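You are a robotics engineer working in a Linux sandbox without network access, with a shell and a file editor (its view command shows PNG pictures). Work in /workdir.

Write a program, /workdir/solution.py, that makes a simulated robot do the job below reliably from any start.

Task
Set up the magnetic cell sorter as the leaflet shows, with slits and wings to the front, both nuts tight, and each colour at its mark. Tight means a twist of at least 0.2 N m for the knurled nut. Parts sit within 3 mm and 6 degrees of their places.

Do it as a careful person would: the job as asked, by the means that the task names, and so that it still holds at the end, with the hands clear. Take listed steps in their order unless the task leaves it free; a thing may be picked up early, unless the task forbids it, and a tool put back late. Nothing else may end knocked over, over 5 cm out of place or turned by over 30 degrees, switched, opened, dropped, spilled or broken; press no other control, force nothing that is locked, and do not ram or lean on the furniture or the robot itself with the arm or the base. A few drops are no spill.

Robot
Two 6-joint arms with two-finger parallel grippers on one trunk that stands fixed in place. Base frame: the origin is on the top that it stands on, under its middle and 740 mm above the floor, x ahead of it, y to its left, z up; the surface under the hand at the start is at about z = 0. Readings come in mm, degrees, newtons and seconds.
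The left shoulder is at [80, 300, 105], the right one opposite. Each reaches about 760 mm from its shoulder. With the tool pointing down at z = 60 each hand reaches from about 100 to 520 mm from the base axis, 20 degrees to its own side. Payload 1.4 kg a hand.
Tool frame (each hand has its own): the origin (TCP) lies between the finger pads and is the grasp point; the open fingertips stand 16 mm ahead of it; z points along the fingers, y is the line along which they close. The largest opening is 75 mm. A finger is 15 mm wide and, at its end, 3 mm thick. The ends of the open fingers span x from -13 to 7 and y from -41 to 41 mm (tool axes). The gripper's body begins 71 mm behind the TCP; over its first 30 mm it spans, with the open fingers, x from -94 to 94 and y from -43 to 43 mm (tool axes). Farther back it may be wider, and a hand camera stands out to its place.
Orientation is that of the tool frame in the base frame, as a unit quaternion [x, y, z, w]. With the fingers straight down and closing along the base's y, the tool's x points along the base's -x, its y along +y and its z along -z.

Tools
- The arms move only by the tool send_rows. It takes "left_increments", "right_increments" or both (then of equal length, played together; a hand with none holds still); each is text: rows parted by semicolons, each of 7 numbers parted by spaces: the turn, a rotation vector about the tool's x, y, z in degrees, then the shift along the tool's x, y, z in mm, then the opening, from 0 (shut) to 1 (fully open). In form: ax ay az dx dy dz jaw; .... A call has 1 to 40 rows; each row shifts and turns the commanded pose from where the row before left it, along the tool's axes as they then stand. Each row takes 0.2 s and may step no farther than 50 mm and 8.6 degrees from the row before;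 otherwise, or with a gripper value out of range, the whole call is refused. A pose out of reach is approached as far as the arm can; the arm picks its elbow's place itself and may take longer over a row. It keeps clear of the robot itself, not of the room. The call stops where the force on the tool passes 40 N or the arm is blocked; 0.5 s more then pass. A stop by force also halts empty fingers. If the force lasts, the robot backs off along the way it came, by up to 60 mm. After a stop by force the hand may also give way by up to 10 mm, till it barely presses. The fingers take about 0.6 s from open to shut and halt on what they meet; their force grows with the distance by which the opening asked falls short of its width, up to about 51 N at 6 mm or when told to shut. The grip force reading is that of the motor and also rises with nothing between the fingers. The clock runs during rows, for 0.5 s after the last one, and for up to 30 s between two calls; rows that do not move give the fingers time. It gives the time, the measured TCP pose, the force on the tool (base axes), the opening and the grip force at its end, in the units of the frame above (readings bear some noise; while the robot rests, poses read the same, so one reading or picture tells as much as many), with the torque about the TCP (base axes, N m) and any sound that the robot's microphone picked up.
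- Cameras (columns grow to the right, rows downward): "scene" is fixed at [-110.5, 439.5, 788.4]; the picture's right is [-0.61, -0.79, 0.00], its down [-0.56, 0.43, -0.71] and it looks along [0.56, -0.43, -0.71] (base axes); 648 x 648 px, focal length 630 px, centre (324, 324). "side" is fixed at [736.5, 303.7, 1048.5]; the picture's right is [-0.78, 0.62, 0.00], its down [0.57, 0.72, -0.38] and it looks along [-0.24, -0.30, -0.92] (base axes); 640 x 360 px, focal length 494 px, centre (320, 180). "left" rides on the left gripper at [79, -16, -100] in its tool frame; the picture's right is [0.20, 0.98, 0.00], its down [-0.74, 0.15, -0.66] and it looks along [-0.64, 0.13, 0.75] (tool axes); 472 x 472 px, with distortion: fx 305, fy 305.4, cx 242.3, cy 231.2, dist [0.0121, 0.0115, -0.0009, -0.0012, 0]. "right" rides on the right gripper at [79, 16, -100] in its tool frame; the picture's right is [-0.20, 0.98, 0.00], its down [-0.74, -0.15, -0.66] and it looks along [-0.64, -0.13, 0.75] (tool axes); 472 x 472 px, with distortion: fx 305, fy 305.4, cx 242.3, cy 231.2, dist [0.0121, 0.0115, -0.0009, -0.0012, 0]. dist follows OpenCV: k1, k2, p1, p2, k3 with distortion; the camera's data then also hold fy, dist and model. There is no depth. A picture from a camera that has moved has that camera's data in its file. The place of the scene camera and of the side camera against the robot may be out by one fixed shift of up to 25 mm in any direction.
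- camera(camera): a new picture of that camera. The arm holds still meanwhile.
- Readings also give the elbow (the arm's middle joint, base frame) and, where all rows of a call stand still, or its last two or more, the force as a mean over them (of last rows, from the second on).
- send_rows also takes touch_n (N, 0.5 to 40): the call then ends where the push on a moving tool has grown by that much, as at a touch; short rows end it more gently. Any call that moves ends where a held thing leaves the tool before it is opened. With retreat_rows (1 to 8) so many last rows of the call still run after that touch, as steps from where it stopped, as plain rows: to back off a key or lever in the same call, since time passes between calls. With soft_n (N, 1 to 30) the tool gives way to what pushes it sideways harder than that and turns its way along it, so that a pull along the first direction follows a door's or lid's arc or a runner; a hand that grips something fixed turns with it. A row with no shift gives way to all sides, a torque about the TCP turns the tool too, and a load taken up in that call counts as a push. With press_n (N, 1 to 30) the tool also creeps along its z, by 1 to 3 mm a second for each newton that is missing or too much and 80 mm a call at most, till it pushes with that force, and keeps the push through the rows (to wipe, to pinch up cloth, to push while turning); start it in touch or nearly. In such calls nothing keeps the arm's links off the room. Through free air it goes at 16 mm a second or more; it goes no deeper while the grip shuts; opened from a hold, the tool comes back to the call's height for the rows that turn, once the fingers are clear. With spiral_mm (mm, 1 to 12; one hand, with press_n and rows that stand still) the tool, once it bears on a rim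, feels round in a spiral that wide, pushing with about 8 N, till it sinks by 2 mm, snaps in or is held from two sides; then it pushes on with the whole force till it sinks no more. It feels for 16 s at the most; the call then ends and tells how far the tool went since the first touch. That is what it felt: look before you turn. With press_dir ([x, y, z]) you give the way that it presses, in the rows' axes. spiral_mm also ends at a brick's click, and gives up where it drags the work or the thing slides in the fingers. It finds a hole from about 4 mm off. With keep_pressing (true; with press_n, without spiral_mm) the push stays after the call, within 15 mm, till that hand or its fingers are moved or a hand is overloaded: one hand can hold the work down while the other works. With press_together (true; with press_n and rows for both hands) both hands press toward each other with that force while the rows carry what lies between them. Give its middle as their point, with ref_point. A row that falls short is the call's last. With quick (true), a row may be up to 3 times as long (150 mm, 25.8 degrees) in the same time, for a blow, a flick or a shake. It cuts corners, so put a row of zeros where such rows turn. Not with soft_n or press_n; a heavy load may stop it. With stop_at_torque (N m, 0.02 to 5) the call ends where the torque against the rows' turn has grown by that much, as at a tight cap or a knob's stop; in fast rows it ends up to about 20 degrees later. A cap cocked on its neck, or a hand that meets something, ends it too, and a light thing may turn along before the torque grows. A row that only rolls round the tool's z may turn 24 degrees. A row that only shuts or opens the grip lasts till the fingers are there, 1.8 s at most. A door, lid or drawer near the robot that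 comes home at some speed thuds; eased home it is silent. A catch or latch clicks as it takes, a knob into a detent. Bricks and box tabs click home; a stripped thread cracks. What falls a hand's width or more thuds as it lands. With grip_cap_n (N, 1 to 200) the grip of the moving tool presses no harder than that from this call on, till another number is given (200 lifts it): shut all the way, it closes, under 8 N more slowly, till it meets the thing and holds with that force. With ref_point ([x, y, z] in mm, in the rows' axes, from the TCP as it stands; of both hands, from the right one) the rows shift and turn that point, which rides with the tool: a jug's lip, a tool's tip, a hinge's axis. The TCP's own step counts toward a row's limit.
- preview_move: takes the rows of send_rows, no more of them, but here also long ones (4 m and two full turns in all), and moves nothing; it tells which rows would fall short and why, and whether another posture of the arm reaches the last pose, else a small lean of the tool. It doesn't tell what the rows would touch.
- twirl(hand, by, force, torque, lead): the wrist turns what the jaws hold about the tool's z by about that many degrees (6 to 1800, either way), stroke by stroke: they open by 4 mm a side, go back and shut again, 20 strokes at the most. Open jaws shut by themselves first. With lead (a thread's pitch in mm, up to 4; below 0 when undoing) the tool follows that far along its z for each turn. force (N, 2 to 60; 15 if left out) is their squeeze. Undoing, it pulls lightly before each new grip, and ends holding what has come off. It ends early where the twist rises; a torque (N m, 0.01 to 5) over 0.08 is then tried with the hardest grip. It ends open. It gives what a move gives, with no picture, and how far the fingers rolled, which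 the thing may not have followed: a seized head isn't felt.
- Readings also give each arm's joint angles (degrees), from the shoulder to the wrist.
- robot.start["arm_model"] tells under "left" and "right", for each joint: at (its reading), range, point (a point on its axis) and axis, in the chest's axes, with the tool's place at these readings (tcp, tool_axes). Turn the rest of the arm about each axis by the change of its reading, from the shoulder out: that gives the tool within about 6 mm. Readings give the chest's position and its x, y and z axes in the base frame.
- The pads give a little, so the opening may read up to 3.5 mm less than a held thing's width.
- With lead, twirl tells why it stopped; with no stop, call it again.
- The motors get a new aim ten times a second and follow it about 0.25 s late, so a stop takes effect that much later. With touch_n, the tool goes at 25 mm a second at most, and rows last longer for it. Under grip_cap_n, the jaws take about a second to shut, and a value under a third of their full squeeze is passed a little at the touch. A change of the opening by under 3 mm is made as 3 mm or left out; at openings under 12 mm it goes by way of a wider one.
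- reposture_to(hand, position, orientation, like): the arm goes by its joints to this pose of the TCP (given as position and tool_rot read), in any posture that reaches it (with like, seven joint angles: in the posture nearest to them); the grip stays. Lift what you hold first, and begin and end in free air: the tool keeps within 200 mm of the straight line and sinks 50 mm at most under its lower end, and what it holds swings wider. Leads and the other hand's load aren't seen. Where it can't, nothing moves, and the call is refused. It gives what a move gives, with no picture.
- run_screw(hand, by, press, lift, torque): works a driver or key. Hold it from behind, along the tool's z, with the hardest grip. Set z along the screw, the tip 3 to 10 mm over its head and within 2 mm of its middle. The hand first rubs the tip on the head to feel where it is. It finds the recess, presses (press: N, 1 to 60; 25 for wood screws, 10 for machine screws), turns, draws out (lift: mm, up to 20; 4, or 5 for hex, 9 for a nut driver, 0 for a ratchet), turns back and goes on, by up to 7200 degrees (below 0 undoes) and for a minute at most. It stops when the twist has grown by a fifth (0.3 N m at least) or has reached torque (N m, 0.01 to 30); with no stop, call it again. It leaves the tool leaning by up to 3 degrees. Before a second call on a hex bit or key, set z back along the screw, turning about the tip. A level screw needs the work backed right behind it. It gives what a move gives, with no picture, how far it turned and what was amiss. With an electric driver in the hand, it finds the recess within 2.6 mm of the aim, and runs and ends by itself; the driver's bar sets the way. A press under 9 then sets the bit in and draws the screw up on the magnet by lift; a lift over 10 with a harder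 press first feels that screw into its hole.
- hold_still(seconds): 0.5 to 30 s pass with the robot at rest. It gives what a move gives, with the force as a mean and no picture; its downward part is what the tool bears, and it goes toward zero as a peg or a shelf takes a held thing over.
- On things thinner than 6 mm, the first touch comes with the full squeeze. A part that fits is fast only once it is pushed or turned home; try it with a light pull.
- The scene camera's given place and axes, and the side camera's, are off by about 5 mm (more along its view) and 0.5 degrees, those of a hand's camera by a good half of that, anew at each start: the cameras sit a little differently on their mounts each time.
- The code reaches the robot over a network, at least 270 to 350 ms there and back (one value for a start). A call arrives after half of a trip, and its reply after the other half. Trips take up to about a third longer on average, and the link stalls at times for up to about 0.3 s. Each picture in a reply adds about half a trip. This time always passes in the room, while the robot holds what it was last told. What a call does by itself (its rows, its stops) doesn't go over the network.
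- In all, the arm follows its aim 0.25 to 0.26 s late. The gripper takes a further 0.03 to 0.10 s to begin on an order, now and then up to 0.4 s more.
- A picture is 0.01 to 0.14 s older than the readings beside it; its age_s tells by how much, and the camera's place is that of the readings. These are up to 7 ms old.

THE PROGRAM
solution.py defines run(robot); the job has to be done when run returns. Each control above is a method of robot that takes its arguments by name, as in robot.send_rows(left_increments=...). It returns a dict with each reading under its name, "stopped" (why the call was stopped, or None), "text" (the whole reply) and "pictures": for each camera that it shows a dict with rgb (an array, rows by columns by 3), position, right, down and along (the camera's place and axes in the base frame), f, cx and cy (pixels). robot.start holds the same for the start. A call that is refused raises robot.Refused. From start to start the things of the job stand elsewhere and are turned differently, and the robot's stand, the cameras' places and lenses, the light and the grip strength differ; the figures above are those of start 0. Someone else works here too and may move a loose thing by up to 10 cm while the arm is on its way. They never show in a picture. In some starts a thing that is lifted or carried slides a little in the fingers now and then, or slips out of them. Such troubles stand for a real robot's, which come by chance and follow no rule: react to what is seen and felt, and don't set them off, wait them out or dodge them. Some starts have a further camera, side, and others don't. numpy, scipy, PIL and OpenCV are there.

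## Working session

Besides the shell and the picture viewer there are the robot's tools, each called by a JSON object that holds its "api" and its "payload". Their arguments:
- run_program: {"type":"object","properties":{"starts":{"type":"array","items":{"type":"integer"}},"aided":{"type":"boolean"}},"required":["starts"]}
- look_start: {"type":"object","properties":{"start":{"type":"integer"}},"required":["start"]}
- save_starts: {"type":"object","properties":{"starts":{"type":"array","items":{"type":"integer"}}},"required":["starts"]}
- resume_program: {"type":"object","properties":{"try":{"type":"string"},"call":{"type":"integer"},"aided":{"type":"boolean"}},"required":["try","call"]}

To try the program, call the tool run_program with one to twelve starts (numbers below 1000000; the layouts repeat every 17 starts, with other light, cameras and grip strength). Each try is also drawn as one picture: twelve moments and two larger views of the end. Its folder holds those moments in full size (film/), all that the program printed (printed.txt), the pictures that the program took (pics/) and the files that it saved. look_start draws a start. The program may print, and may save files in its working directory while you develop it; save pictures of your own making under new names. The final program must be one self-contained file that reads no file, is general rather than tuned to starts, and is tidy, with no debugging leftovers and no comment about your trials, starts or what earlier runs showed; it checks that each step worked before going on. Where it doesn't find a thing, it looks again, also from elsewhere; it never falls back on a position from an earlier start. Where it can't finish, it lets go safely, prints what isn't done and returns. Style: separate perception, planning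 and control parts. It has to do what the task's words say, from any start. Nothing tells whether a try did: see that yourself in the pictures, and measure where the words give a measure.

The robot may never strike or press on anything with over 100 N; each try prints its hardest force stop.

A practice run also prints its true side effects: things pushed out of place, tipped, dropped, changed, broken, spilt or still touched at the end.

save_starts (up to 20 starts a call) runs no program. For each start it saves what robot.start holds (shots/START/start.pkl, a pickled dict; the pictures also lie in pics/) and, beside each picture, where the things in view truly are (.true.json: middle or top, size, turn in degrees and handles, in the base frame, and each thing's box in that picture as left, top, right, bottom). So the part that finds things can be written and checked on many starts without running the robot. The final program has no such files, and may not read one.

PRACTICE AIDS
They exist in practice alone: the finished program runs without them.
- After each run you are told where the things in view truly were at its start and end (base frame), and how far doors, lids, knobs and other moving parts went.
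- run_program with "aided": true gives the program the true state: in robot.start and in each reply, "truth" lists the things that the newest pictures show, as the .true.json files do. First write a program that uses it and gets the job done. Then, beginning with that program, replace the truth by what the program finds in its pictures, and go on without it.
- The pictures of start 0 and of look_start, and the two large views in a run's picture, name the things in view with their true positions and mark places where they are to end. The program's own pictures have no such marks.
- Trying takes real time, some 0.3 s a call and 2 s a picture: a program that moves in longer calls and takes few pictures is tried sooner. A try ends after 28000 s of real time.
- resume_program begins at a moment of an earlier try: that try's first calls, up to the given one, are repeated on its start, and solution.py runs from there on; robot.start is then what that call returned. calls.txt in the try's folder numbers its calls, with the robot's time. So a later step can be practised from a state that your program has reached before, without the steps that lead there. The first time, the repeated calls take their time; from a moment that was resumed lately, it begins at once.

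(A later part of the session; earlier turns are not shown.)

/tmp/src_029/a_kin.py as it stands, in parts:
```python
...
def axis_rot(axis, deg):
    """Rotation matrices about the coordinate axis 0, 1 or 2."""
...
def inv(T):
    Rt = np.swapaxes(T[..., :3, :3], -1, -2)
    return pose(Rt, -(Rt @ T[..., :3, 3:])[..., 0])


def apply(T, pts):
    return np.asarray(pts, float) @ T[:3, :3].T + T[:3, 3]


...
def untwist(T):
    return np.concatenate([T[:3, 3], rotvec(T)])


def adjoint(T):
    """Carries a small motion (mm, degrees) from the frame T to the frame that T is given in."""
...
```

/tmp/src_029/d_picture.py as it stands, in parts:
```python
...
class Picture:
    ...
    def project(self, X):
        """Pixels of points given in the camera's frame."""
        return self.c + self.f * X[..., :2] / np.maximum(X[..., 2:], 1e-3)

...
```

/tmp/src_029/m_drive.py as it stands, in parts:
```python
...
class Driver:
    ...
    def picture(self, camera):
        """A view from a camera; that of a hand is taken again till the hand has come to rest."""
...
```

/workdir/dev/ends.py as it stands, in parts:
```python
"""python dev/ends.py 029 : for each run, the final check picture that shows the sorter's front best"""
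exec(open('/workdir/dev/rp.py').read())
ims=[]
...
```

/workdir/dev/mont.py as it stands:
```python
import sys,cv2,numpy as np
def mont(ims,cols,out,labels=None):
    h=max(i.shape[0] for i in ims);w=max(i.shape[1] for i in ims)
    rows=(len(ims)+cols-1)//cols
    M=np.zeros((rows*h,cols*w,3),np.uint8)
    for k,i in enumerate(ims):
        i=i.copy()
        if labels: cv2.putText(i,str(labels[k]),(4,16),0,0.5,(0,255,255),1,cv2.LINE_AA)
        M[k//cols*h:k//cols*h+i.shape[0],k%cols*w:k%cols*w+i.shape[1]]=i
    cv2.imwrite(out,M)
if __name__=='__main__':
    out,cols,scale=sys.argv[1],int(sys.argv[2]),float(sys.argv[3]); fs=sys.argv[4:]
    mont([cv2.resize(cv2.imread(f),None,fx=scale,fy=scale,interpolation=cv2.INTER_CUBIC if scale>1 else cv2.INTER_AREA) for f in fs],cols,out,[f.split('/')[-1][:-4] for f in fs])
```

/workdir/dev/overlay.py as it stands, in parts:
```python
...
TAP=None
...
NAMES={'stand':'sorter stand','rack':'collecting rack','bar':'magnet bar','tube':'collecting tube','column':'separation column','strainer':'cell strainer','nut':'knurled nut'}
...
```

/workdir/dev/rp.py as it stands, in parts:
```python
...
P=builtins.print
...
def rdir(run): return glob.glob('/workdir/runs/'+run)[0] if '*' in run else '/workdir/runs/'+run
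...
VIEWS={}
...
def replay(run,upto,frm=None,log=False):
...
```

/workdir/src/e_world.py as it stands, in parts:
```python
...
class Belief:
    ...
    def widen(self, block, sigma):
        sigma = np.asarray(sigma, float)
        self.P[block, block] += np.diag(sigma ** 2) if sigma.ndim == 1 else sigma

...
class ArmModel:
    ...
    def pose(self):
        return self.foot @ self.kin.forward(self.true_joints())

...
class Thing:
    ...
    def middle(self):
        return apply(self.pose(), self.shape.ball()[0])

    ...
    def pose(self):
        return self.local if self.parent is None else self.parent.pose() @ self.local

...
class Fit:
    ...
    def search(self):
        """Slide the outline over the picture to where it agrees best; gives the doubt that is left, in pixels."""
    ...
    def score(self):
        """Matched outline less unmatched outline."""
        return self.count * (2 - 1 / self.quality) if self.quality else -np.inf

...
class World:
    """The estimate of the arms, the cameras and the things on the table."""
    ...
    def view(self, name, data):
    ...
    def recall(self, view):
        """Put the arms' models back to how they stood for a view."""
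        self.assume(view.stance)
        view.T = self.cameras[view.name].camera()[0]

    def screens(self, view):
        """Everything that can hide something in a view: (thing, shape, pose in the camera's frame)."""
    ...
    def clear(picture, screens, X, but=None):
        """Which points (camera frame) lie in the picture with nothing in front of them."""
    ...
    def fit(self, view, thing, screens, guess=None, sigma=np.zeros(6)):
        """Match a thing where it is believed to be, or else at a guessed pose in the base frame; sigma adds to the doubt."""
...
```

```bash
cd /workdir && cat src/n_move.py; grep -H "look" runs/029_*/log.txt | grep "TILT" | grep -E "\| (column|[a-z]+ tube)" | awk '{print $1,$4,$0}' | sed -E 's/runs\/029_start([0-9]+)\/log.txt:\[([0-9]+) ([a-z]+).*\| (.*) stand.*/\1 \2 \3 \4/' | head -80
```

```text
class Mover:
    """Takes the arms through free room, keeps them out of each other's way, and notices what goes amiss."""

    NEAR_BODY = 230.0

    def __init__(self, drive):
        self.drive, self.world, self.busy = drive, drive.world, None

    def cargo(self, hand):
        thing = self.world.held_by(hand)
        return None if thing is None else apply(thing.local, thing.shape.skin(12.0))

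    def emptied(self, hand):
        """Whether the fingers have lost what they held."""
        thing = self.world.held_by(hand)
        return thing is not None and self.world.arms[hand].width < 0.5 * width_at(thing.kind, inv(thing.local))

    def check(self, hand, stop=None):
        if stop:
            raise Trouble(stop)
        if self.emptied(hand):
            raise Trouble("the part has left the fingers")

    def line(self, hand, poses, pace=Driver.SLOW):
        self.busy = hand
        self.check(hand, self.drive.line(hand, poses, pace))

    def travel(self, hand, q):
        """Go to true joint angles if there is a way."""
        drive, arm = self.drive, self.world.arms[hand]
        self.busy = hand
        if drive.lost[hand] or (np.abs(drive.sag[hand]).max() > 0.7 and self.world.held_by(hand) is None):
            drive.resync(hand)
        router = Router(Room(self.world), hand, max(arm.width, drive.opening[hand]), self.cargo(hand))
        way = router.find(arm.true_joints(), q)
        if way is not None:
            self.check(hand, drive.follow(hand, way))
            drive.learn_sag(hand)
        return way is not None

    def wait(self, hand, theirs, distance=100.0):
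        """Have an arm wait at least this far from some postures of the other one, if it can."""
        arm = self.world.arms[hand]
        here = arm.true_joints()
        if np.abs(RESTS - here).max(1).min() < 4.0 and apart(self.world, other_than(hand), theirs, here) > distance:
            return True
        for q in waiting_postures(self.world, Room(self.world), hand, theirs, self.cargo(hand)):
            if np.abs(q - here).max() < 4.0 or self.travel(hand, q):
                return True
        return False

    def rest(self, hand):
        return self.wait(hand, self.world.arms[other_than(hand)].true_joints()[None], 0.0)

    def go(self, hand, q, then=()):
        """Go to true joint angles, with the other arm clear of these and of the tool poses that follow."""
        arm = self.world.arms[hand]
        if arm.kin.room(q + arm.kin.STRETCH) < -1.0:
            raise Trouble("the place is out of reach")
        postures = np.array([*np.linspace(arm.true_joints(), q, 5), *(self.drive.joints(hand, T) for T in then)])
        if not self.wait(other_than(hand), postures):
            self.rest(hand)
            self.wait(other_than(hand), postures)
        if not self.travel(hand, q) and not (self.wait(other_than(hand), postures, 150.0) and self.travel(hand, q)):
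            raise Trouble("there is no free way")

    def approach(self, hand, poses):
        """Go to the first of the tool poses that a piece of work needs."""
        self.go(hand, self.drive.joints(hand, poses[0]), poses[1:])
        if poses[1][0, 3] < self.NEAR_BODY and not self.drive.allows(hand, poses[1:]):
            raise Trouble("the robot's own body is in the way")

    def withdraw(self, hand, without=()):
        """Back the hand off in the direction with the most room."""
        arm, T = self.world.arms[hand], self.world.arms[hand].pose()
        ends = [backed(T, 55.0), shifted(T, 50.0 * UP), T @ pose(p=(0, 0, -55.0)), backed(T, 35.0), shifted(T, 30.0 * UP),
                T @ pose(p=(0, 0, -30.0))]
        q = self.drive.joints(hand, np.array([[blend(T, end, s) for s in (0.3, 0.6, 1.0)] for end in ends]))
        gap = Room(self.world, without).clearance(hand, q, arm.width, self.cargo(hand))
        merit = np.minimum(gap, 3.0 * arm.kin.room(q + arm.kin.STRETCH)).sum(1) - (0, 1, 2, 8, 8, 9)
        return self.drive.line(hand, [ends[merit.argmax()]])


class Scout:
    """Takes pictures, from where they are needed, and finds things again that are not where they were."""

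    def __init__(self, mover):
        self.mover, self.drive, self.world = mover, mover.drive, mover.world
        self.finder = Finder(self.world)
        self.fixed = [name for name in self.world.cameras if name not in HANDS]
        self.sweeps = {hand: SWEEP[SWEEP[:, 0] > arm.q[0] - 35.0] for hand, arm in self.world.arms.items()}

    def survey(self):
        """Raise both arms and sweep their cameras over the table."""
        world, drive = self.world, self.drive
        views, homes = [world.view(name, data) for name, data in drive.reply.get("pictures", {}).items()], {}
        for hand, arm in world.arms.items():
            homes[hand] = RESTS[np.abs(RESTS - (arm.q[0], -15, 80, 85, 90, 0)).sum(1).argmin()]
            self.mover.check(hand, drive.follow(hand, [arm.true_joints() - (0, np.clip(arm.q[1] + 15.0, 0, 25), 0, 0, 0, 0), homes[hand]]))
            drive.resync(hand)
        views += [drive.picture(name) for name in self.fixed]
        for hand in HANDS:
            for q in self.sweeps[hand]:
                self.mover.check(hand, drive.follow(hand, [q]))
                drive.learn_sag(hand)
                views.append(drive.picture(hand))
            self.mover.check(hand, drive.follow(hand, [homes[hand]]))
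        with world.meanwhile():
            self.finder.build(views)
        return views

    def look(self, camera):
        """Take a picture and check all things against it."""
        view = self.drive.picture(camera)
        self.world.recall(view)
        self.world.sight_fingers(view)
        view.verdict = self.world.observe(view, self.world.things)
        for thing, seen in view.verdict.items():
            if seen or (seen is False and (camera in HANDS or not thing.small)):
                thing.misses = 0 if seen else thing.misses + 1
        return view

    def round_about(self, point, distance, count, beside=15.0, used=()):
        """Views of a point from the cameras of the empty hands, each from a new direction."""
        used = list(used)
        for _ in range(count):
            room = Room(self.world)
            options = [(vantage(self.world, room, hand, point, distance, used, beside), hand)
                       for hand in HANDS if self.world.held_by(hand) is None]
            options = [(*option, hand) for option, hand in options if option]
            if options:
                _, q, direction, hand = min(options, key=lambda option: option[0])
                used.append(direction)
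                yield from self.look_from(hand, q)

    def look_from(self, hand, q):
        self.drive.opening[hand] = 75.0
        idle = other_than(hand)
        if self.world.held_by(idle) is None:
            self.mover.wait(idle, np.linspace(self.world.arms[hand].true_joints(), q, 5))
        if Room(self.world).clearance(hand, q, 75.0) > 10.0 and self.mover.travel(hand, q):
            yield self.look(hand)

    def tour(self, point):
        """Batches of views: round a point first, then of the whole table."""
        if point is not None:
            yield [self.look(name) for name in self.fixed] + list(self.round_about(point, 230.0, 2))
            yield list(self.round_about(point, 170.0, 3))
        for hand in HANDS:
            if self.world.held_by(hand) is None:
                views = [view for q in self.sweeps[hand] for view in self.look_from(hand, q)]
                self.mover.rest(hand)
                yield views + [self.look(name) for name in self.fixed]
        spots = np.mgrid[120:760:160, -640:560:160, 20:21].reshape(3, -1).T.astype(float)
        spots = spots[self.world.inland(spots) > -60.0]
        for first in range(0, len(spots), 4):
            yield [view for spot in spots[first:first + 4] for view in self.round_about(spot, 260.0, 1)]

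    def confirm(self, thing, view=None):
        """Whether a thing is where it is believed to be; where the views do not tell, it is taken to be."""
        votes = [] if view is None else [view.verdict.get(thing)]
        views = self.round_about(thing.middle(), 150.0 if thing.small else 220.0, 4, thing.shape.ball()[1])
        while votes.count(True) <= votes.count(False) < 3:
            view = next(views, None)
            if view is None:
                break
            votes.append(view.verdict.get(thing))
        return votes.count(True) >= votes.count(False)

    def locate(self, thing, near=None, guesses=()):
        """Find a thing: where it is believed to be, at guessed (support, pose) pairs, round there, and else anywhere."""
        views, finder = [], self.finder
        for batch in self.tour(thing.middle() if thing.known else near):
            views += batch
            with self.world.meanwhile():
                for support in thing.lineage()[:-1]:
                    if finder.votes(support, views) < 0:
                        finder.seek(support, views)
                loose = thing.known and thing.small and thing.parent is None
                if (loose and finder.seek(thing, views)) or finder.recognise(thing, views, guesses) or (not loose and finder.seek(thing, views)):
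                    thing.misses = 0
                    return True
        return False
52 260 right yellow tube None err(-3 -9 -2) TILT 5
52 265 right yellow tube False err(-3 -9 -2) TILT 5
52 270 right yellow tube False err(-3 -9 -1) TILT 5
52 277 right yellow tube None err(-3 -9 -1) TILT 5
52 283 right yellow tube False err(-2 -9 -2) TILT 4
52 290 right yellow tube False err(2 -2 -1) TILT 5
59 839 right column True err(9 4 -1) yaw 1 TILT 8
59 847 right column True err(10 4 -1) yaw 0 TILT 7
59 855 right column True err(10 4 -2) yaw -0 TILT 7
59 864 right column True err(10 4 -1) yaw 0 TILT 7
59 874 right column True err(11 -1 -2) yaw -0 TILT 6
59 883 right column True err(10 -1 -2) yaw 1 TILT 4
59 885 left column True err(8 -1 -1) yaw 0 TILT 4
61 854 left column True err(-11 -2 2) yaw -1 TILT 4
61 856 right column False err(-10 -3 3) yaw -1 TILT 4
61 865 left column True err(-10 -2 2) yaw -1 TILT 6
61 874 left column True err(-10 -3 1) yaw -0 TILT 6
61 883 left column True err(-10 -3 2) yaw -0 TILT 6
61 890 left column True err(-10 -3 2) yaw -1 TILT 5
61 962 left column True err(-9 -1 -3) yaw -1 TILT 4
61 964 right column None err(-9 -2 -2) yaw -1 TILT 4
64 626 right column True err(-0 2 -0) yaw -0 TILT 5
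64 628 left column None err(-1 2 0) yaw -0 TILT 5
64 637 right column True err(-0 2 -0) yaw -0 TILT 7
64 652 right column True err(0 2 -1) yaw -0 TILT 7
64 657 right column True err(0 2 -1) yaw -0 TILT 8
64 666 right column True err(0 2 -1) yaw -0 TILT 8
64 677 right column True err(-3 -2 -0) yaw -1 TILT 7
64 685 right column True err(-3 -1 -1) yaw 0 TILT 7
64 687 left column None err(-5 -1 -2) yaw -0 TILT 7
```

```bash
cd /workdir && cat > /tmp/sw.py <<'EOF'
import os;os.environ['SRC']='/tmp/src_029'
exec(open('/workdir/dev/rp.py').read())
def truth_tilt(L,n,t):
    for k in range(n,n-3,-1):
        T=L[k][2].get('truth')
        if T:
            T=T['things'] if isinstance(T,dict) else T
            c=[x for x in T if x['name']==NAMES[t.kind]]
            if c:
                return min(c,key=lambda x:np.linalg.norm(t.middle()-x['centre']))['tilt']
for run,n in [('029_start59',839),('029_start59',847),('029_start59',885),('029_start61',854),('029_start61',856),('029_start61',865),('029_start61',962),('029_start61',964),('029_start64',618),('029_start64',626),('029_start64',628),('029_start64',637),('029_start64',685),('029_start64',687)]:
    J=replay(run,n);w=J.world;v=VIEWS[n];t=[x for x in w.things if x.parent in w.arms.values()][0]
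    L=TAP.robot.L;start=t.local;w.recall(v);sc=w.screens(v);out=[]
    bt=np.degrees(np.arccos(t.pose()[2,2]))
    back=adjoint(inv(start));w.belief.widen(t.block,back@np.diag(np.square((.7,.2,.7,.3,1.2,.3)))@back.T)
    for a in range(-9,10,3):
        t.local=pose(axis_rot(1,a))@start
        f=w.fit(v,t,sc);d=untwist(inv(f.start)@f.A)
        out.append('%d:q%.2f n%.0f su%.0f'%(a,f.quality,f.count,f.surprise))
    P(run[-2:],n,v.name,'own' if w.arms.get(v.name) is t.parent else 'side','true',truth_tilt(L,n,t),'bel %.1f'%bt,' | '.join(out))
EOF
OMP_NUM_THREADS=1 python /tmp/sw.py
```

```text
59 839 right own true 8 bel 1.7 -9:q0.77 n50 su18 | -6:q0.81 n53 su12 | -3:q0.84 n56 su9 | 0:q0.74 n44 su0 | 3:q0.66 n38 su12 | 6:q0.78 n38 su9 | 9:q0.56 n29 su5
59 847 right own true 7 bel 1.4 -9:q0.81 n53 su19 | -6:q0.82 n54 su12 | -3:q0.83 n55 su9 | 0:q0.76 n45 su0 | 3:q0.67 n39 su4 | 6:q0.67 n39 su9 | 9:q0.51 n26 su6
[872] Putting the column back.
59 885 left side true 4 bel 3.7 -9:q0.23 n14 su6 | -6:q0.85 n58 su12 | -3:q0.82 n50 su4 | 0:q0.82 n49 su1 | 3:q0.81 n49 su3 | 6:q0.78 n46 su18 | 9:q0.19 n12 su3
61 854 left own true 4 bel 1.2 -9:q0.73 n42 su17 | -6:q0.88 n46 su16 | -3:q0.85 n37 su11 | 0:q0.77 n32 su0 | 3:q0.83 n34 su1 | 6:q0.83 n36 su3 | 9:q0.69 n31 su4
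61 856 right side true 4 bel 1.5 -9:q0.88 n44 su12 | -6:q0.87 n44 su14 | -3:q0.83 n48 su11 | 0:q0.28 n19 su2 | 3:q0.33 n23 su1 | 6:q0.30 n22 su3 | 9:q0.32 n23 su5
61 865 left own true 6 bel 1.4 -9:q0.83 n43 su19 | -6:q0.73 n32 su15 | -3:q0.71 n31 su5 | 0:q0.77 n32 su0 | 3:q0.80 n33 su1 | 6:q0.77 n34 su3 | 9:q0.59 n26 su4
61 962 left own true 4 bel 1.6 -9:q0.73 n42 su8 | -6:q0.81 n48 su11 | -3:q0.87 n47 su1 | 0:q0.83 n44 su1 | 3:q0.72 n38 su9 | 6:q0.69 n31 su10 | 9:q0.46 n21 su5
61 964 right side true 4 bel 3.8 -9:q0.90 n46 su25 | -6:q0.91 n47 su11 | -3:q0.85 n45 su3 | 0:q0.92 n49 su7 | 3:q0.92 n49 su10 | 6:q0.77 n39 su15 | 9:q0.90 n47 su28
64 618 right own true 1 bel 4.8 -9:q0.84 n48 su8 | -6:q0.93 n54 su10 | -3:q0.90 n51 su8 | 0:q0.80 n46 su3 | 3:q0.56 n29 su2 | 6:q0.51 n27 su1 | 9:q0.47 n21 su3
64 626 right own true 5 bel 1.4 -9:q0.88 n51 su14 | -6:q0.92 n53 su11 | -3:q0.92 n53 su10 | 0:q0.85 n49 su1 | 3:q0.60 n31 su1 | 6:q0.75 n39 su12 | 9:q0.46 n20 su1
64 628 left side true 5 bel 2.4 -9:q0.93 n55 su12 | -6:q0.85 n51 su10 | -3:q0.81 n48 su9 | 0:q0.82 n49 su12 | 3:q0.82 n49 su18 | 6:q0.93 n55 su31 | 9:q0.80 n47 su39
64 637 right own true 7 bel 1.0 -9:q0.86 n50 su14 | -6:q0.85 n50 su10 | -3:q0.81 n47 su9 | 0:q0.72 n38 su1 | 3:q0.83 n43 su11 | 6:q0.77 n33 su12 | 9:q0.42 n19 su1
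[675] Putting the column back.
64 685 right own true 7 bel 1.4 -9:q0.80 n39 su3 | -6:q0.82 n40 su4 | -3:q0.78 n38 su2 | 0:q0.84 n40 su2 | 3:q0.83 n34 su5 | 6:q0.66 n21 su3 | 9:q0.67 n21 su6
[675] Putting the column back.
64 687 left side true 7 bel 5.9 -9:q0.71 n21 su16 | -6:q0.77 n23 su7 | -3:q0.77 n23 su2 | 0:q0.79 n23 su1 | 3:q0.71 n22 su4 | 6:q0.69 n21 su11 | 9:q0.73 n23 su21
```

```bash
cd /workdir && cat > /tmp/sw2.py <<'EOF'
import os;os.environ['SRC']='/tmp/src_029'
exec(open('/workdir/dev/rp.py').read())
import re
runs=sorted(os.path.basename(p) for p in glob.glob('/workdir/runs/029_*'))[int(sys.argv[1])::2]
OUT=[]
_obs=World.observe
def obs(s,view,things):
    t=[x for x in s.things if x.parent is s.arms.get(view.name) and x.parent is not None and x.kind in('tube','column')]
    if t and len(things)>1:
        t=t[0];start=t.local;P0=s.belief.P.copy();s.recall(view);sc=s.screens(view);res=[]
        back=adjoint(inv(start));s.belief.widen(t.block,back@np.diag(np.square((.3,.1,.3,.1,1.2,.1)))@back.T)
        for a in (-6,-3,0,3,6):
            t.local=pose(axis_rot(1,a))@start
            f=s.fit(view,t,sc);M=t.local@inv(f.start)@f.A@inv(start)
            res.append((a,f.score(),f.quality,f.surprise,untwist(M)[4],(M@start-start)[:3,3]))
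        t.local=start;s.belief.P=P0
        r=_obs(s,view,things);M=t.local@inv(start)
        OUT.append((TAP.n,t.kind,res,untwist(M)[4],(t.local-start)[:3,3]))
        return r
    return _obs(s,view,things)
World.observe=obs
for run in runs:
    lines=open(rdir(run)+'/log.txt').read().split('\n')
    for i,l in enumerate(lines):
        if re.search(r'grasp \w+ (column|\w+ tube)',l):
            nxt=lines[i+1:i+7];k=[j for j,x in enumerate(nxt) if 'lower' in x]
            if not k: continue
            looks=[x for x in nxt[:k[0]] if 'look' in x]
            if len(looks)<2: continue
            n=int(looks[1][1:].split()[0]);OUT.clear()
            import io,contextlib
            with contextlib.redirect_stdout(io.StringIO()): replay(run,n)
            if not OUT: continue
            n,kind,res,sw,d=OUT[-1];b=max(res,key=lambda r:r[1]-.3*abs(r[0]));z=res[2]
            lo=nxt[k[0]].split()
            P(run[-2:],n,kind[:3],'tilt',l.split('tilt ')[1].split()[0],lo[3][:1],lo[6].strip('('),'| now sw %.1f tip %.1f'%(sw,d[0]),'| s0 %.0f sw %.1f'%(z[1],z[4]),'| best %d s %.0f sw %.1f tip %.1f'%(b[0],b[1],b[4],b[5][0]),flush=True)
EOF
(OMP_NUM_THREADS=1 python /tmp/sw2.py 0 > /tmp/sw_a.txt 2>&1 &) ; OMP_NUM_THREADS=1 python /tmp/sw2.py 1 > /tmp/sw_b.txt 2>&1; sleep 15; cat /tmp/sw_a.txt /tmp/sw_b.txt | sort -k3,3 -k6,6 | cut -c1-120
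```

```text
52 1087 col tilt 30 F 24.7 | now sw -1.5 tip 0.9 | s0 34 sw -1.9 | best -3 s 49 sw -2.6 tip -4.3
59 820 col tilt 35 F 33.9 | now sw 0.0 tip 0.0 | s0 -1 sw -0.7 | best 6 s 13 sw 4.4 tip 4.6
59 971 col tilt 44 F 27.4 | now sw -0.3 tip -0.2 | s0 24 sw -2.2 | best -6 s 50 sw -0.9 tip -2.6
61 843 col tilt 40 F 13.9 | now sw 2.9 tip -2.1 | s0 21 sw 1.6 | best -6 s 37 sw -0.3 tip -2.5
61 954 col tilt 35 F 13.9 | now sw 4.2 tip 1.7 | s0 30 sw 2.3 | best -3 s 38 sw -0.9 tip -2.9
63 909 col tilt 40 F 33.6 | now sw 0.7 tip 0.8 | s0 24 sw 0.9 | best -6 s 34 sw 1.8 tip 0.4
63 945 col tilt 30 F 23.2 | now sw -0.2 tip -0.1 | s0 40 sw -0.2 | best 0 s 40 sw -0.2 tip -0.8
63 977 col tilt 35 F 11.2 | now sw 2.5 tip 0.8 | s0 23 sw 2.5 | best 0 s 23 sw 2.5 tip -0.2
64 618 col tilt 30 F 17.1 | now sw 4.5 tip 0.2 | s0 12 sw 6.2 | best -6 s 48 sw 1.2 tip -3.3
64 708 col tilt 35 F 5.7 | now sw 2.5 tip 1.0 | s0 19 sw 3.0 | best -3 s 38 sw -1.0 tip -3.4
64 744 col tilt 40 F 4.7 | now sw 2.5 tip -0.5 | s0 33 sw 2.3 | best -3 s 38 sw 0.5 tip -3.4
78 922 col tilt 30 F 33.6 | now sw 1.1 tip -1.5 | s0 32 sw 6.7 | best -3 s 33 sw -3.5 tip -3.1
51 634 col tilt 40 T 0.9 | now sw -1.9 tip 1.3 | s0 47 sw -2.0 | best 0 s 47 sw -2.0 tip 0.3
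51 655 col tilt 44 T -1.2 | now sw -0.4 tip 0.8 | s0 47 sw -1.3 | best -6 s 55 sw -0.9 tip -0.8
51 675 col tilt 47 T 1.3 | now sw -1.3 tip 0.6 | s0 36 sw -2.7 | best -6 s 49 sw -5.3 tip -3.3
51 695 col tilt 44 T -0.1 | now sw -1.1 tip 0.8 | s0 23 sw -1.4 | best -3 s 44 sw -1.5 tip -0.7
52 1185 col tilt 40 T -0.9 | now sw 0.5 tip -0.3 | s0 51 sw 0.3 | best 0 s 51 sw 0.3 tip -4.2
52 1206 col tilt 30 T 2.7 | now sw -2.0 tip 0.4 | s0 25 sw -2.2 | best -3 s 38 sw -2.4 tip -4.6
52 1228 col tilt 30 T 0.9 | now sw -1.1 tip -1.3 | s0 44 sw -1.5 | best 0 s 44 sw -1.5 tip -3.4
52 1259 col tilt 20 T 0.8 | now sw -0.3 tip -0.6 | s0 43 sw -1.1 | best 0 s 43 sw -1.1 tip -3.4
52 1281 col tilt 30 T 3.4 | now sw -1.4 tip -0.9 | s0 39 sw -1.7 | best -3 s 47 sw -2.0 tip -4.9
54 748 col tilt 35 T -1.0 | now sw 1.2 tip 1.5 | s0 15 sw 4.1 | best -3 s 28 sw 1.8 tip -1.3
54 772 col tilt 40 T 0.6 | now sw 0.9 tip 0.3 | s0 42 sw 1.1 | best -3 s 48 sw -0.8 tip -1.6
54 803 col tilt 40 T 0.9 | now sw -1.0 tip 1.1 | s0 42 sw 1.1 | best -6 s 49 sw 3.0 tip -0.2
54 829 col tilt 35 T -0.1 | now sw 0.4 tip -0.2 | s0 36 sw 2.5 | best -3 s 37 sw 2.3 tip -0.5
54 855 col tilt 35 T 0.3 | now sw 1.2 tip 0.1 | s0 39 sw -0.6 | best -6 s 47 sw -3.3 tip -3.6
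56 849 col tilt 30 T -0.4 | now sw -2.1 tip -0.4 | s0 30 sw -2.4 | best 0 s 30 sw -2.4 tip -1.4
56 879 col tilt 35 T -1.2 | now sw 1.0 tip 1.1 | s0 34 sw 1.4 | best 0 s 34 sw 1.4 tip -1.0
56 901 col tilt 30 T 0.2 | now sw -1.6 tip -1.1 | s0 34 sw -2.0 | best 0 s 34 sw -2.0 tip -2.5
56 921 col tilt 35 T -0.6 | now sw 0.7 tip 1.1 | s0 34 sw 1.5 | best 0 s 34 sw 1.5 tip -0.6
56 942 col tilt 30 T 0.1 | now sw -0.9 tip -0.4 | s0 24 sw -1.1 | best -6 s 28 sw -1.3 tip -1.9
56 968 col tilt 44 T 0.0 | now sw -0.0 tip 0.3 | s0 19 sw -0.0 | best -6 s 36 sw -2.2 tip -2.5
59 1006 col tilt 30 T -0.4 | now sw -1.6 tip -1.7 | s0 54 sw -1.9 | best 0 s 54 sw -1.9 tip -3.6
59 1030 col tilt 44 T 0.2 | now sw 0.6 tip -1.2 | s0 29 sw -0.2 | best -6 s 40 sw -2.8 tip -4.3
59 1056 col tilt 35 T 0.4 | now sw -1.5 tip -0.3 | s0 28 sw -1.7 | best 0 s 28 sw -1.7 tip -1.2
59 918 col tilt 35 T 0.9 | now sw -0.6 tip 0.0 | s0 26 sw -0.7 | best 0 s 26 sw -0.7 tip -0.6
59 948 col tilt 8 T -0.1 | now sw -1.4 tip -0.7 | s0 23 sw 3.6 | best 0 s 23 sw 3.6 tip 2.3
61 748 col tilt 30 T -0.0 | now sw -0.8 tip -0.9 | s0 31 sw -1.0 | best 0 s 31 sw -1.0 tip -2.5
61 773 col tilt 30 T -0.8 | now sw -1.3 tip 0.0 | s0 34 sw -1.6 | best -3 s 39 sw -1.8 tip -3.3
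61 797 col tilt 30 T 0.3 | now sw 2.2 tip 0.4 | s0 35 sw 2.5 | best -6 s 38 sw 2.1 tip -2.7
61 820 col tilt 20 T -0.4 | now sw -0.5 tip 0.2 | s0 36 sw -1.3 | best 0 s 36 sw -1.3 tip -2.7
61 934 col tilt 25 T 0.2 | now sw -2.2 tip -0.8 | s0 55 sw -2.5 | best -6 s 62 sw -6.2 tip -3.8
62 771 col tilt 35 T 3.5 | now sw 1.3 tip 1.1 | s0 16 sw 1.6 | best -3 s 41 sw -1.2 tip -2.6
62 801 col tilt 20 T 0.1 | now sw -1.3 tip -1.0 | s0 32 sw -1.6 | best 0 s 32 sw -1.6 tip -2.2
62 823 col tilt 44 T 3.3 | now sw 2.1 tip -0.8 | s0 29 sw 2.6 | best -3 s 37 sw -1.5 tip -1.3
62 845 col tilt 30 T -0.6 | now sw -0.4 tip -0.5 | s0 53 sw -0.6 | best 0 s 53 sw -0.6 tip -1.7
62 865 col tilt 35 T 0.6 | now sw -1.1 tip -0.5 | s0 36 sw 1.5 | best 0 s 36 sw 1.5 tip -0.3
62 896 col tilt 35 T 0.0 | now sw -0.1 tip -0.8 | s0 40 sw -0.3 | best -6 s 43 sw -0.5 tip -2.1
63 886 col tilt 35 T 0.0 | now sw 0.7 tip 1.6 | s0 37 sw 1.1 | best 0 s 37 sw 1.1 tip 0.3
64 579 col tilt 30 T 0.8 | now sw -2.1 tip -2.4 | s0 44 sw -3.1 | best 0 s 44 sw -3.1 tip -5.0
64 599 col tilt 30 T 0.0 | now sw 1.8 tip -0.3 | s0 49 sw 1.9 | best 0 s 49 sw 1.9 tip -1.8
67 774 col tilt 40 T 0.2 | now sw 1.3 tip 0.4 | s0 32 sw 1.8 | best -6 s 47 sw 0.1 tip -1.4
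67 801 col tilt 35 T 0.2 | now sw -1.0 tip -0.9 | s0 41 sw -1.3 | best 0 s 41 sw -1.3 tip -2.8
67 822 col tilt 30 T 0.3 | now sw -0.1 tip -1.3 | s0 34 sw 2.8 | best 0 s 34 sw 2.8 tip -1.4
67 844 col tilt 30 T 3.2 | now sw 0.4 tip -1.0 | s0 23 sw -0.3 | best -3 s 42 sw -0.8 tip -1.8
68 708 col tilt 30 T 1.9 | now sw -2.1 tip -0.5 | s0 35 sw -2.6 | best 0 s 35 sw -2.6 tip -1.8
68 731 col tilt 44 T 0.5 | now sw 0.6 tip -0.5 | s0 31 sw -0.8 | best -6 s 46 sw -4.0 tip -5.6
68 755 col tilt 44 T 0.6 | now sw 1.0 tip -1.5 | s0 27 sw 0.4 | best -6 s 49 sw -3.0 tip -6.3
68 776 col tilt 47 T 0.4 | now sw -0.1 tip -0.5 | s0 25 sw -0.5 | best -6 s 42 sw -4.7 tip -4.9
78 833 col tilt 44 T 2.5 | now sw -0.8 tip -0.5 | s0 38 sw -1.4 | best -6 s 41 sw -2.6 tip -2.4
78 856 col tilt 8 T -1.1 | now sw 0.8 tip 1.3 | s0 44 sw 0.8 | best 0 s 44 sw 0.8 tip 0.7
78 875 col tilt 40 T 1.9 | now sw 0.4 tip -0.1 | s0 40 sw 2.1 | best -3 s 41 sw -0.8 tip -1.9
78 901 col tilt 8 T -0.3 | now sw -0.1 tip -0.7 | s0 11 sw 3.6 | best -3 s 36 sw 0.7 tip 0.4
78 960 col tilt 25 T 1.8 | now sw 1.1 tip -2.2 | s0 34 sw 0.6 | best -3 s 54 sw -3.1 tip -3.6
78 982 col tilt 35 T -0.6 | now sw -1.2 tip -0.9 | s0 45 sw -1.7 | best 0 s 45 sw -1.7 tip -2.9
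52 255 tub tilt 36 F 30.2 | now sw 0.0 tip 0.0 | s0 -13 sw -4.9 | best -6 s -3 sw -5.6 tip -7.3
54 291 tub tilt 40 F 29.7 | now sw 0.1 tip -0.6 | s0 31 sw -1.0 | best 0 s 31 sw -1.0 tip -1.4
59 281 tub tilt 40 F 29.3 | now sw -0.4 tip -0.1 | s0 31 sw -1.1 | best 6 s 34 sw 1.8 tip 1.1
59 308 tub tilt 30 F 29.6 | now sw -0.3 tip -0.6 | s0 28 sw -0.8 | best 6 s 31 sw -0.0 tip -0.5
59 362 tub tilt 35 F 9.1 | now sw 0.3 tip -0.2 | s0 16 sw -0.3 | best 6 s 19 sw 3.4 tip 1.6
62 226 tub tilt 35 F 19.6 | now sw 0.6 tip -1.0 | s0 22 sw -1.2 | best 0 s 22 sw -1.2 tip -2.6
62 262 tub tilt 20 F 29.9 | now sw 0.6 tip -0.6 | s0 26 sw -0.0 | best 0 s 26 sw -0.0 tip -1.2
62 315 tub tilt 30 F 28.5 | now sw 0.2 tip -0.2 | s0 30 sw -0.2 | best 3 s 31 sw 0.5 tip -0.1
63 277 tub tilt 15 F 29.7 | now sw -0.2 tip 0.0 | s0 24 sw -0.2 | best 0 s 24 sw -0.2 tip -0.0
63 376 tub tilt 35 F 29.7 | now sw 0.1 tip -0.4 | s0 29 sw -0.6 | best 6 s 33 sw 1.3 tip 0.4
68 135 tub tilt 34 F 29.1 | now sw 0.6 tip -0.8 | s0 31 sw 0.5 | best 0 s 31 sw 0.5 tip -0.6
78 290 tub tilt 44 F 18.9 | now sw -0.1 tip 0.0 | s0 34 sw -0.8 | best 6 s 36 sw 2.5 tip 1.6
51 127 tub tilt 35 T 1.0 | now sw 0.0 tip -0.3 | s0 26 sw -0.5 | best 0 s 26 sw -0.5 tip -0.7
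51 151 tub tilt 24 T -1.5 | now sw 0.7 tip -0.8 | s0 26 sw 0.8 | best 0 s 26 sw 0.8 tip -0.8
51 170 tub tilt 30 T 0.9 | now sw -0.2 tip 0.1 | s0 27 sw -0.1 | best 6 s 30 sw 2.0 tip 1.9
51 192 tub tilt 8 T 0.8 | now sw -0.4 tip 0.4 | s0 21 sw -0.1 | best -3 s 22 sw -0.5 tip 0.2
52 180 tub tilt 35 T 1.2 | now sw -1.2 tip 0.4 | s0 22 sw -2.1 | best 3 s 24 sw -1.0 tip 0.6
52 204 tub tilt 47 T 1.0 | now sw -0.2 tip 0.3 | s0 29 sw -0.5 | best 6 s 32 sw 3.0 tip 2.2
52 227 tub tilt 29 T 0.6 | now sw -0.5 tip -0.6 | s0 32 sw -2.7 | best 3 s 33 sw -2.3 tip -2.1
52 336 tub tilt 44 T 0.3 | now sw -0.3 tip -0.2 | s0 33 sw -1.5 | best 3 s 34 sw 0.1 tip -0.3
54 262 tub tilt 44 T 2.0 | now sw 0.1 tip -0.6 | s0 30 sw -0.9 | best 6 s 32 sw 2.5 tip 0.8
54 325 tub tilt 25 T 1.1 | now sw 0.4 tip -0.7 | s0 27 sw -0.4 | best 0 s 27 sw -0.4 tip -1.3
54 359 tub tilt 15 T 0.6 | now sw 0.7 tip -0.5 | s0 9 sw 0.2 | best 0 s 9 sw 0.2 tip -1.0
56 298 tub tilt 35 T 0.5 | now sw 0.2 tip -0.4 | s0 27 sw -0.4 | best 3 s 30 sw 0.5 tip -0.1
56 319 tub tilt 30 T 0.3 | now sw 0.0 tip -0.7 | s0 27 sw -1.1 | best 0 s 27 sw -1.1 tip -1.6
56 342 tub tilt 30 T 0.1 | now sw 0.1 tip -0.0 | s0 29 sw 0.4 | best 6 s 32 sw 2.1 tip 1.8
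56 367 tub tilt 8 T 1.6 | now sw -0.3 tip 0.5 | s0 21 sw 0.0 | best 0 s 21 sw 0.0 tip 0.8
59 342 tub tilt 25 T 1.1 | now sw -0.7 tip -0.0 | s0 29 sw -1.0 | best 0 s 29 sw -1.0 tip -0.3
61 237 tub tilt 35 T 0.5 | now sw 0.9 tip -1.0 | s0 21 sw 0.2 | best 0 s 21 sw 0.2 tip -1.6
61 258 tub tilt 30 T 0.8 | now sw 0.2 tip -0.7 | s0 31 sw -1.0 | best 0 s 31 sw -1.0 tip -1.6
61 278 tub tilt 8 T 0.7 | now sw 0.6 tip -0.6 | s0 21 sw 0.3 | best 0 s 21 sw 0.3 tip -1.0
61 298 tub tilt 8 T 0.9 | now sw 0.5 tip -0.4 | s0 17 sw 0.3 | best 3 s 18 sw 0.7 tip -0.3
62 297 tub tilt 31 T 0.8 | now sw 0.7 tip 0.7 | s0 27 sw 2.5 | best 0 s 27 sw 2.5 tip 1.7
63 254 tub tilt 44 T 0.9 | now sw 0.3 tip -0.9 | s0 24 sw -0.5 | best 3 s 25 sw 1.1 tip -0.5
63 350 tub tilt 47 T 1.1 | now sw 0.1 tip -1.0 | s0 31 sw -0.8 | best 0 s 31 sw -0.8 tip -1.8
63 447 tub tilt 29 T 0.3 | now sw 0.2 tip -0.1 | s0 28 sw 0.3 | best 0 s 28 sw 0.3 tip 0.0
64 113 tub tilt 19 T 0.4 | now sw 0.2 tip -0.3 | s0 24 sw -0.3 | best 6 s 27 sw 2.0 tip 1.2
64 136 tub tilt 20 T 0.1 | now sw 0.7 tip -0.5 | s0 23 sw 0.4 | best 6 s 26 sw 1.8 tip 0.3
64 159 tub tilt 8 T -0.4 | now sw 0.6 tip -0.3 | s0 16 sw 0.6 | best 3 s 17 sw 1.2 tip 0.3
64 92 tub tilt 35 T 1.1 | now sw 0.4 tip -0.7 | s0 31 sw -0.1 | best 6 s 34 sw 2.1 tip 0.3
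67 237 tub tilt 41 T 0.4 | now sw 0.0 tip -0.4 | s0 25 sw -0.7 | best 6 s 28 sw 2.2 tip 0.8
67 257 tub tilt 44 T 0.8 | now sw -0.2 tip 0.1 | s0 32 sw -0.8 | best 6 s 34 sw 2.6 tip 1.7
67 284 tub tilt 31 T 1.4 | now sw -0.0 tip 0.2 | s0 34 sw 0.3 | best 0 s 34 sw 0.3 tip 0.5
67 308 tub tilt 10 T -0.9 | now sw 0.6 tip 0.8 | s0 20 sw 1.0 | best 0 s 20 sw 1.0 tip 1.2
68 185 tub tilt 15 T 1.0 | now sw 1.3 tip -0.9 | s0 22 sw 0.8 | best 3 s 25 sw 1.6 tip -0.7
68 210 tub tilt 29 T 1.1 | now sw 0.6 tip -0.5 | s0 28 sw 0.7 | best 0 s 28 sw 0.7 tip -0.3
68 229 tub tilt 47 T 1.5 | now sw 0.5 tip -1.4 | s0 20 sw -0.4 | best 0 s 20 sw -0.4 tip -2.2
78 267 tub tilt 40 T 1.8 | now sw 0.4 tip -1.0 | s0 22 sw -0.6 | best 0 s 22 sw -0.6 tip -1.7
78 328 tub tilt 20 T 0.2 | now sw -0.1 tip 0.2 | s0 26 sw 0.2 | best 0 s 26 sw 0.2 tip 0.3
78 356 tub tilt 20 T 0.1 | now sw -0.6 tip 2.2 | s0 16 sw 0.3 | best -6 s 22 sw -0.2 tip 2.5
```

```bash
cd /workdir && cat > /tmp/sw3.py <<'EOF'
import os;os.environ['SRC']='/tmp/src_029'
exec(open('/workdir/dev/rp.py').read())
IM=[]
def draw(v,f,txt):
    sc=3;im=cv2.resize(v.picture.rgb.clip(0,255).astype(np.uint8)[...,::-1],None,fx=sc,fy=sc,interpolation=cv2.INTER_CUBIC)
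    uv=v.picture.project(apply(f.A,f.points[:,:3]))
    for p,r,u in zip(uv,f.residual,f.used): cv2.circle(im,tuple(((p+.5)*sc).astype(int).tolist()),1,(0,255,0) if abs(r)<1 and u>.5 else (0,0,255),-1)
    c=(uv.min(0)+uv.max(0))/2*sc;im=cv2.getRectSubPix(im,(380,480),tuple(c.tolist()))
    cv2.putText(im,txt,(3,16),0,.5,(0,255,255),1,cv2.LINE_AA);return im
_obs=World.observe
def obs(s,view,things):
    t=[x for x in s.things if x.parent is s.arms.get(view.name) and x.parent is not None and x.kind in('tube','column')]
    if t and len(things)>1 and TAP.n==N:
        t=t[0];start=t.local;P0=s.belief.P.copy();s.recall(view);sc=s.screens(view)
        for a in (0,A):
            t.local=pose(axis_rot(1,a))@start
            f=s.fit(view,t,sc);M=t.local@inv(f.start)@f.A@inv(start)
            IM.append(draw(view,f,'%d a%d s%.0f sw%.1f tip%.1f'%(N,a,f.score(),untwist(M)[4],(M@start-start)[0,3])))
        t.local=start
    return _obs(s,view,things)
World.observe=obs
for run,N,A in [('029_start64',618,-6),('029_start62',771,-3)]: replay(run,N)
cv2.imwrite('/tmp/p.png',np.hstack(IM))
EOF
OMP_NUM_THREADS=1 python /tmp/sw3.py; grep -n "def column_shape" -A22 src/c_parts.py
```

```text
75:def column_shape():
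76-    s = Shape()
77-    s.drum(0, 0, COLUMN_NECK, COLUMN_TOP - 1.5, 7.8, "any", 0.6, top=0, foot=0.5)
78-    s.drum(0, 0, COLUMN_TOP - 1.5, COLUMN_TOP, 8.8)
79-    s.ring(0, 0, COLUMN_TOP - 1.5, 8.8, "dark", 0.6, front="wall", back=-UP, out=-UP)
80-    s.ring(0, 0, COLUMN_TOP, 8.8, "any", 0.4, front=UP, back="wall")
81-    s.drum(0, 0, 12.0, COLUMN_NECK, 3.85, "dark", top=0, foot=0)
82-    s.drum(0, 0, 0.0, 6.0, 1.15, "dark", top=0, foot=0)
83-    s.hull([(x, y, z) for x in (-1.4, 1.4) for y, z in ((0, 11), (0, COLUMN_NECK), (-19.8, COLUMN_NECK), (-19.8, 23))])
84-    for side in (-1, 1):
85-        flank, end = (side, 0, 0), (0, -1, 0)
86-        for front, back in ((flank, end), (end, flank)):
87-            s.line((1.4 * side, -19.8, 23), (1.4 * side, -19.8, COLUMN_NECK), (side, -1, 0), "any", front, back, 0.6)
88-    return s
89-
90-
91-def strainer_shape(colour):
92-    s = Shape()
93-    s.drum(0, 0, STRAINER_NECK, STRAINER_TOP, 10.8, colour, foot=0.5)
94-    s.drum(0, 0, 0, STRAINER_NECK, 5.1, colour, 0.5, top=0)
95-    return s
96-
97-
```

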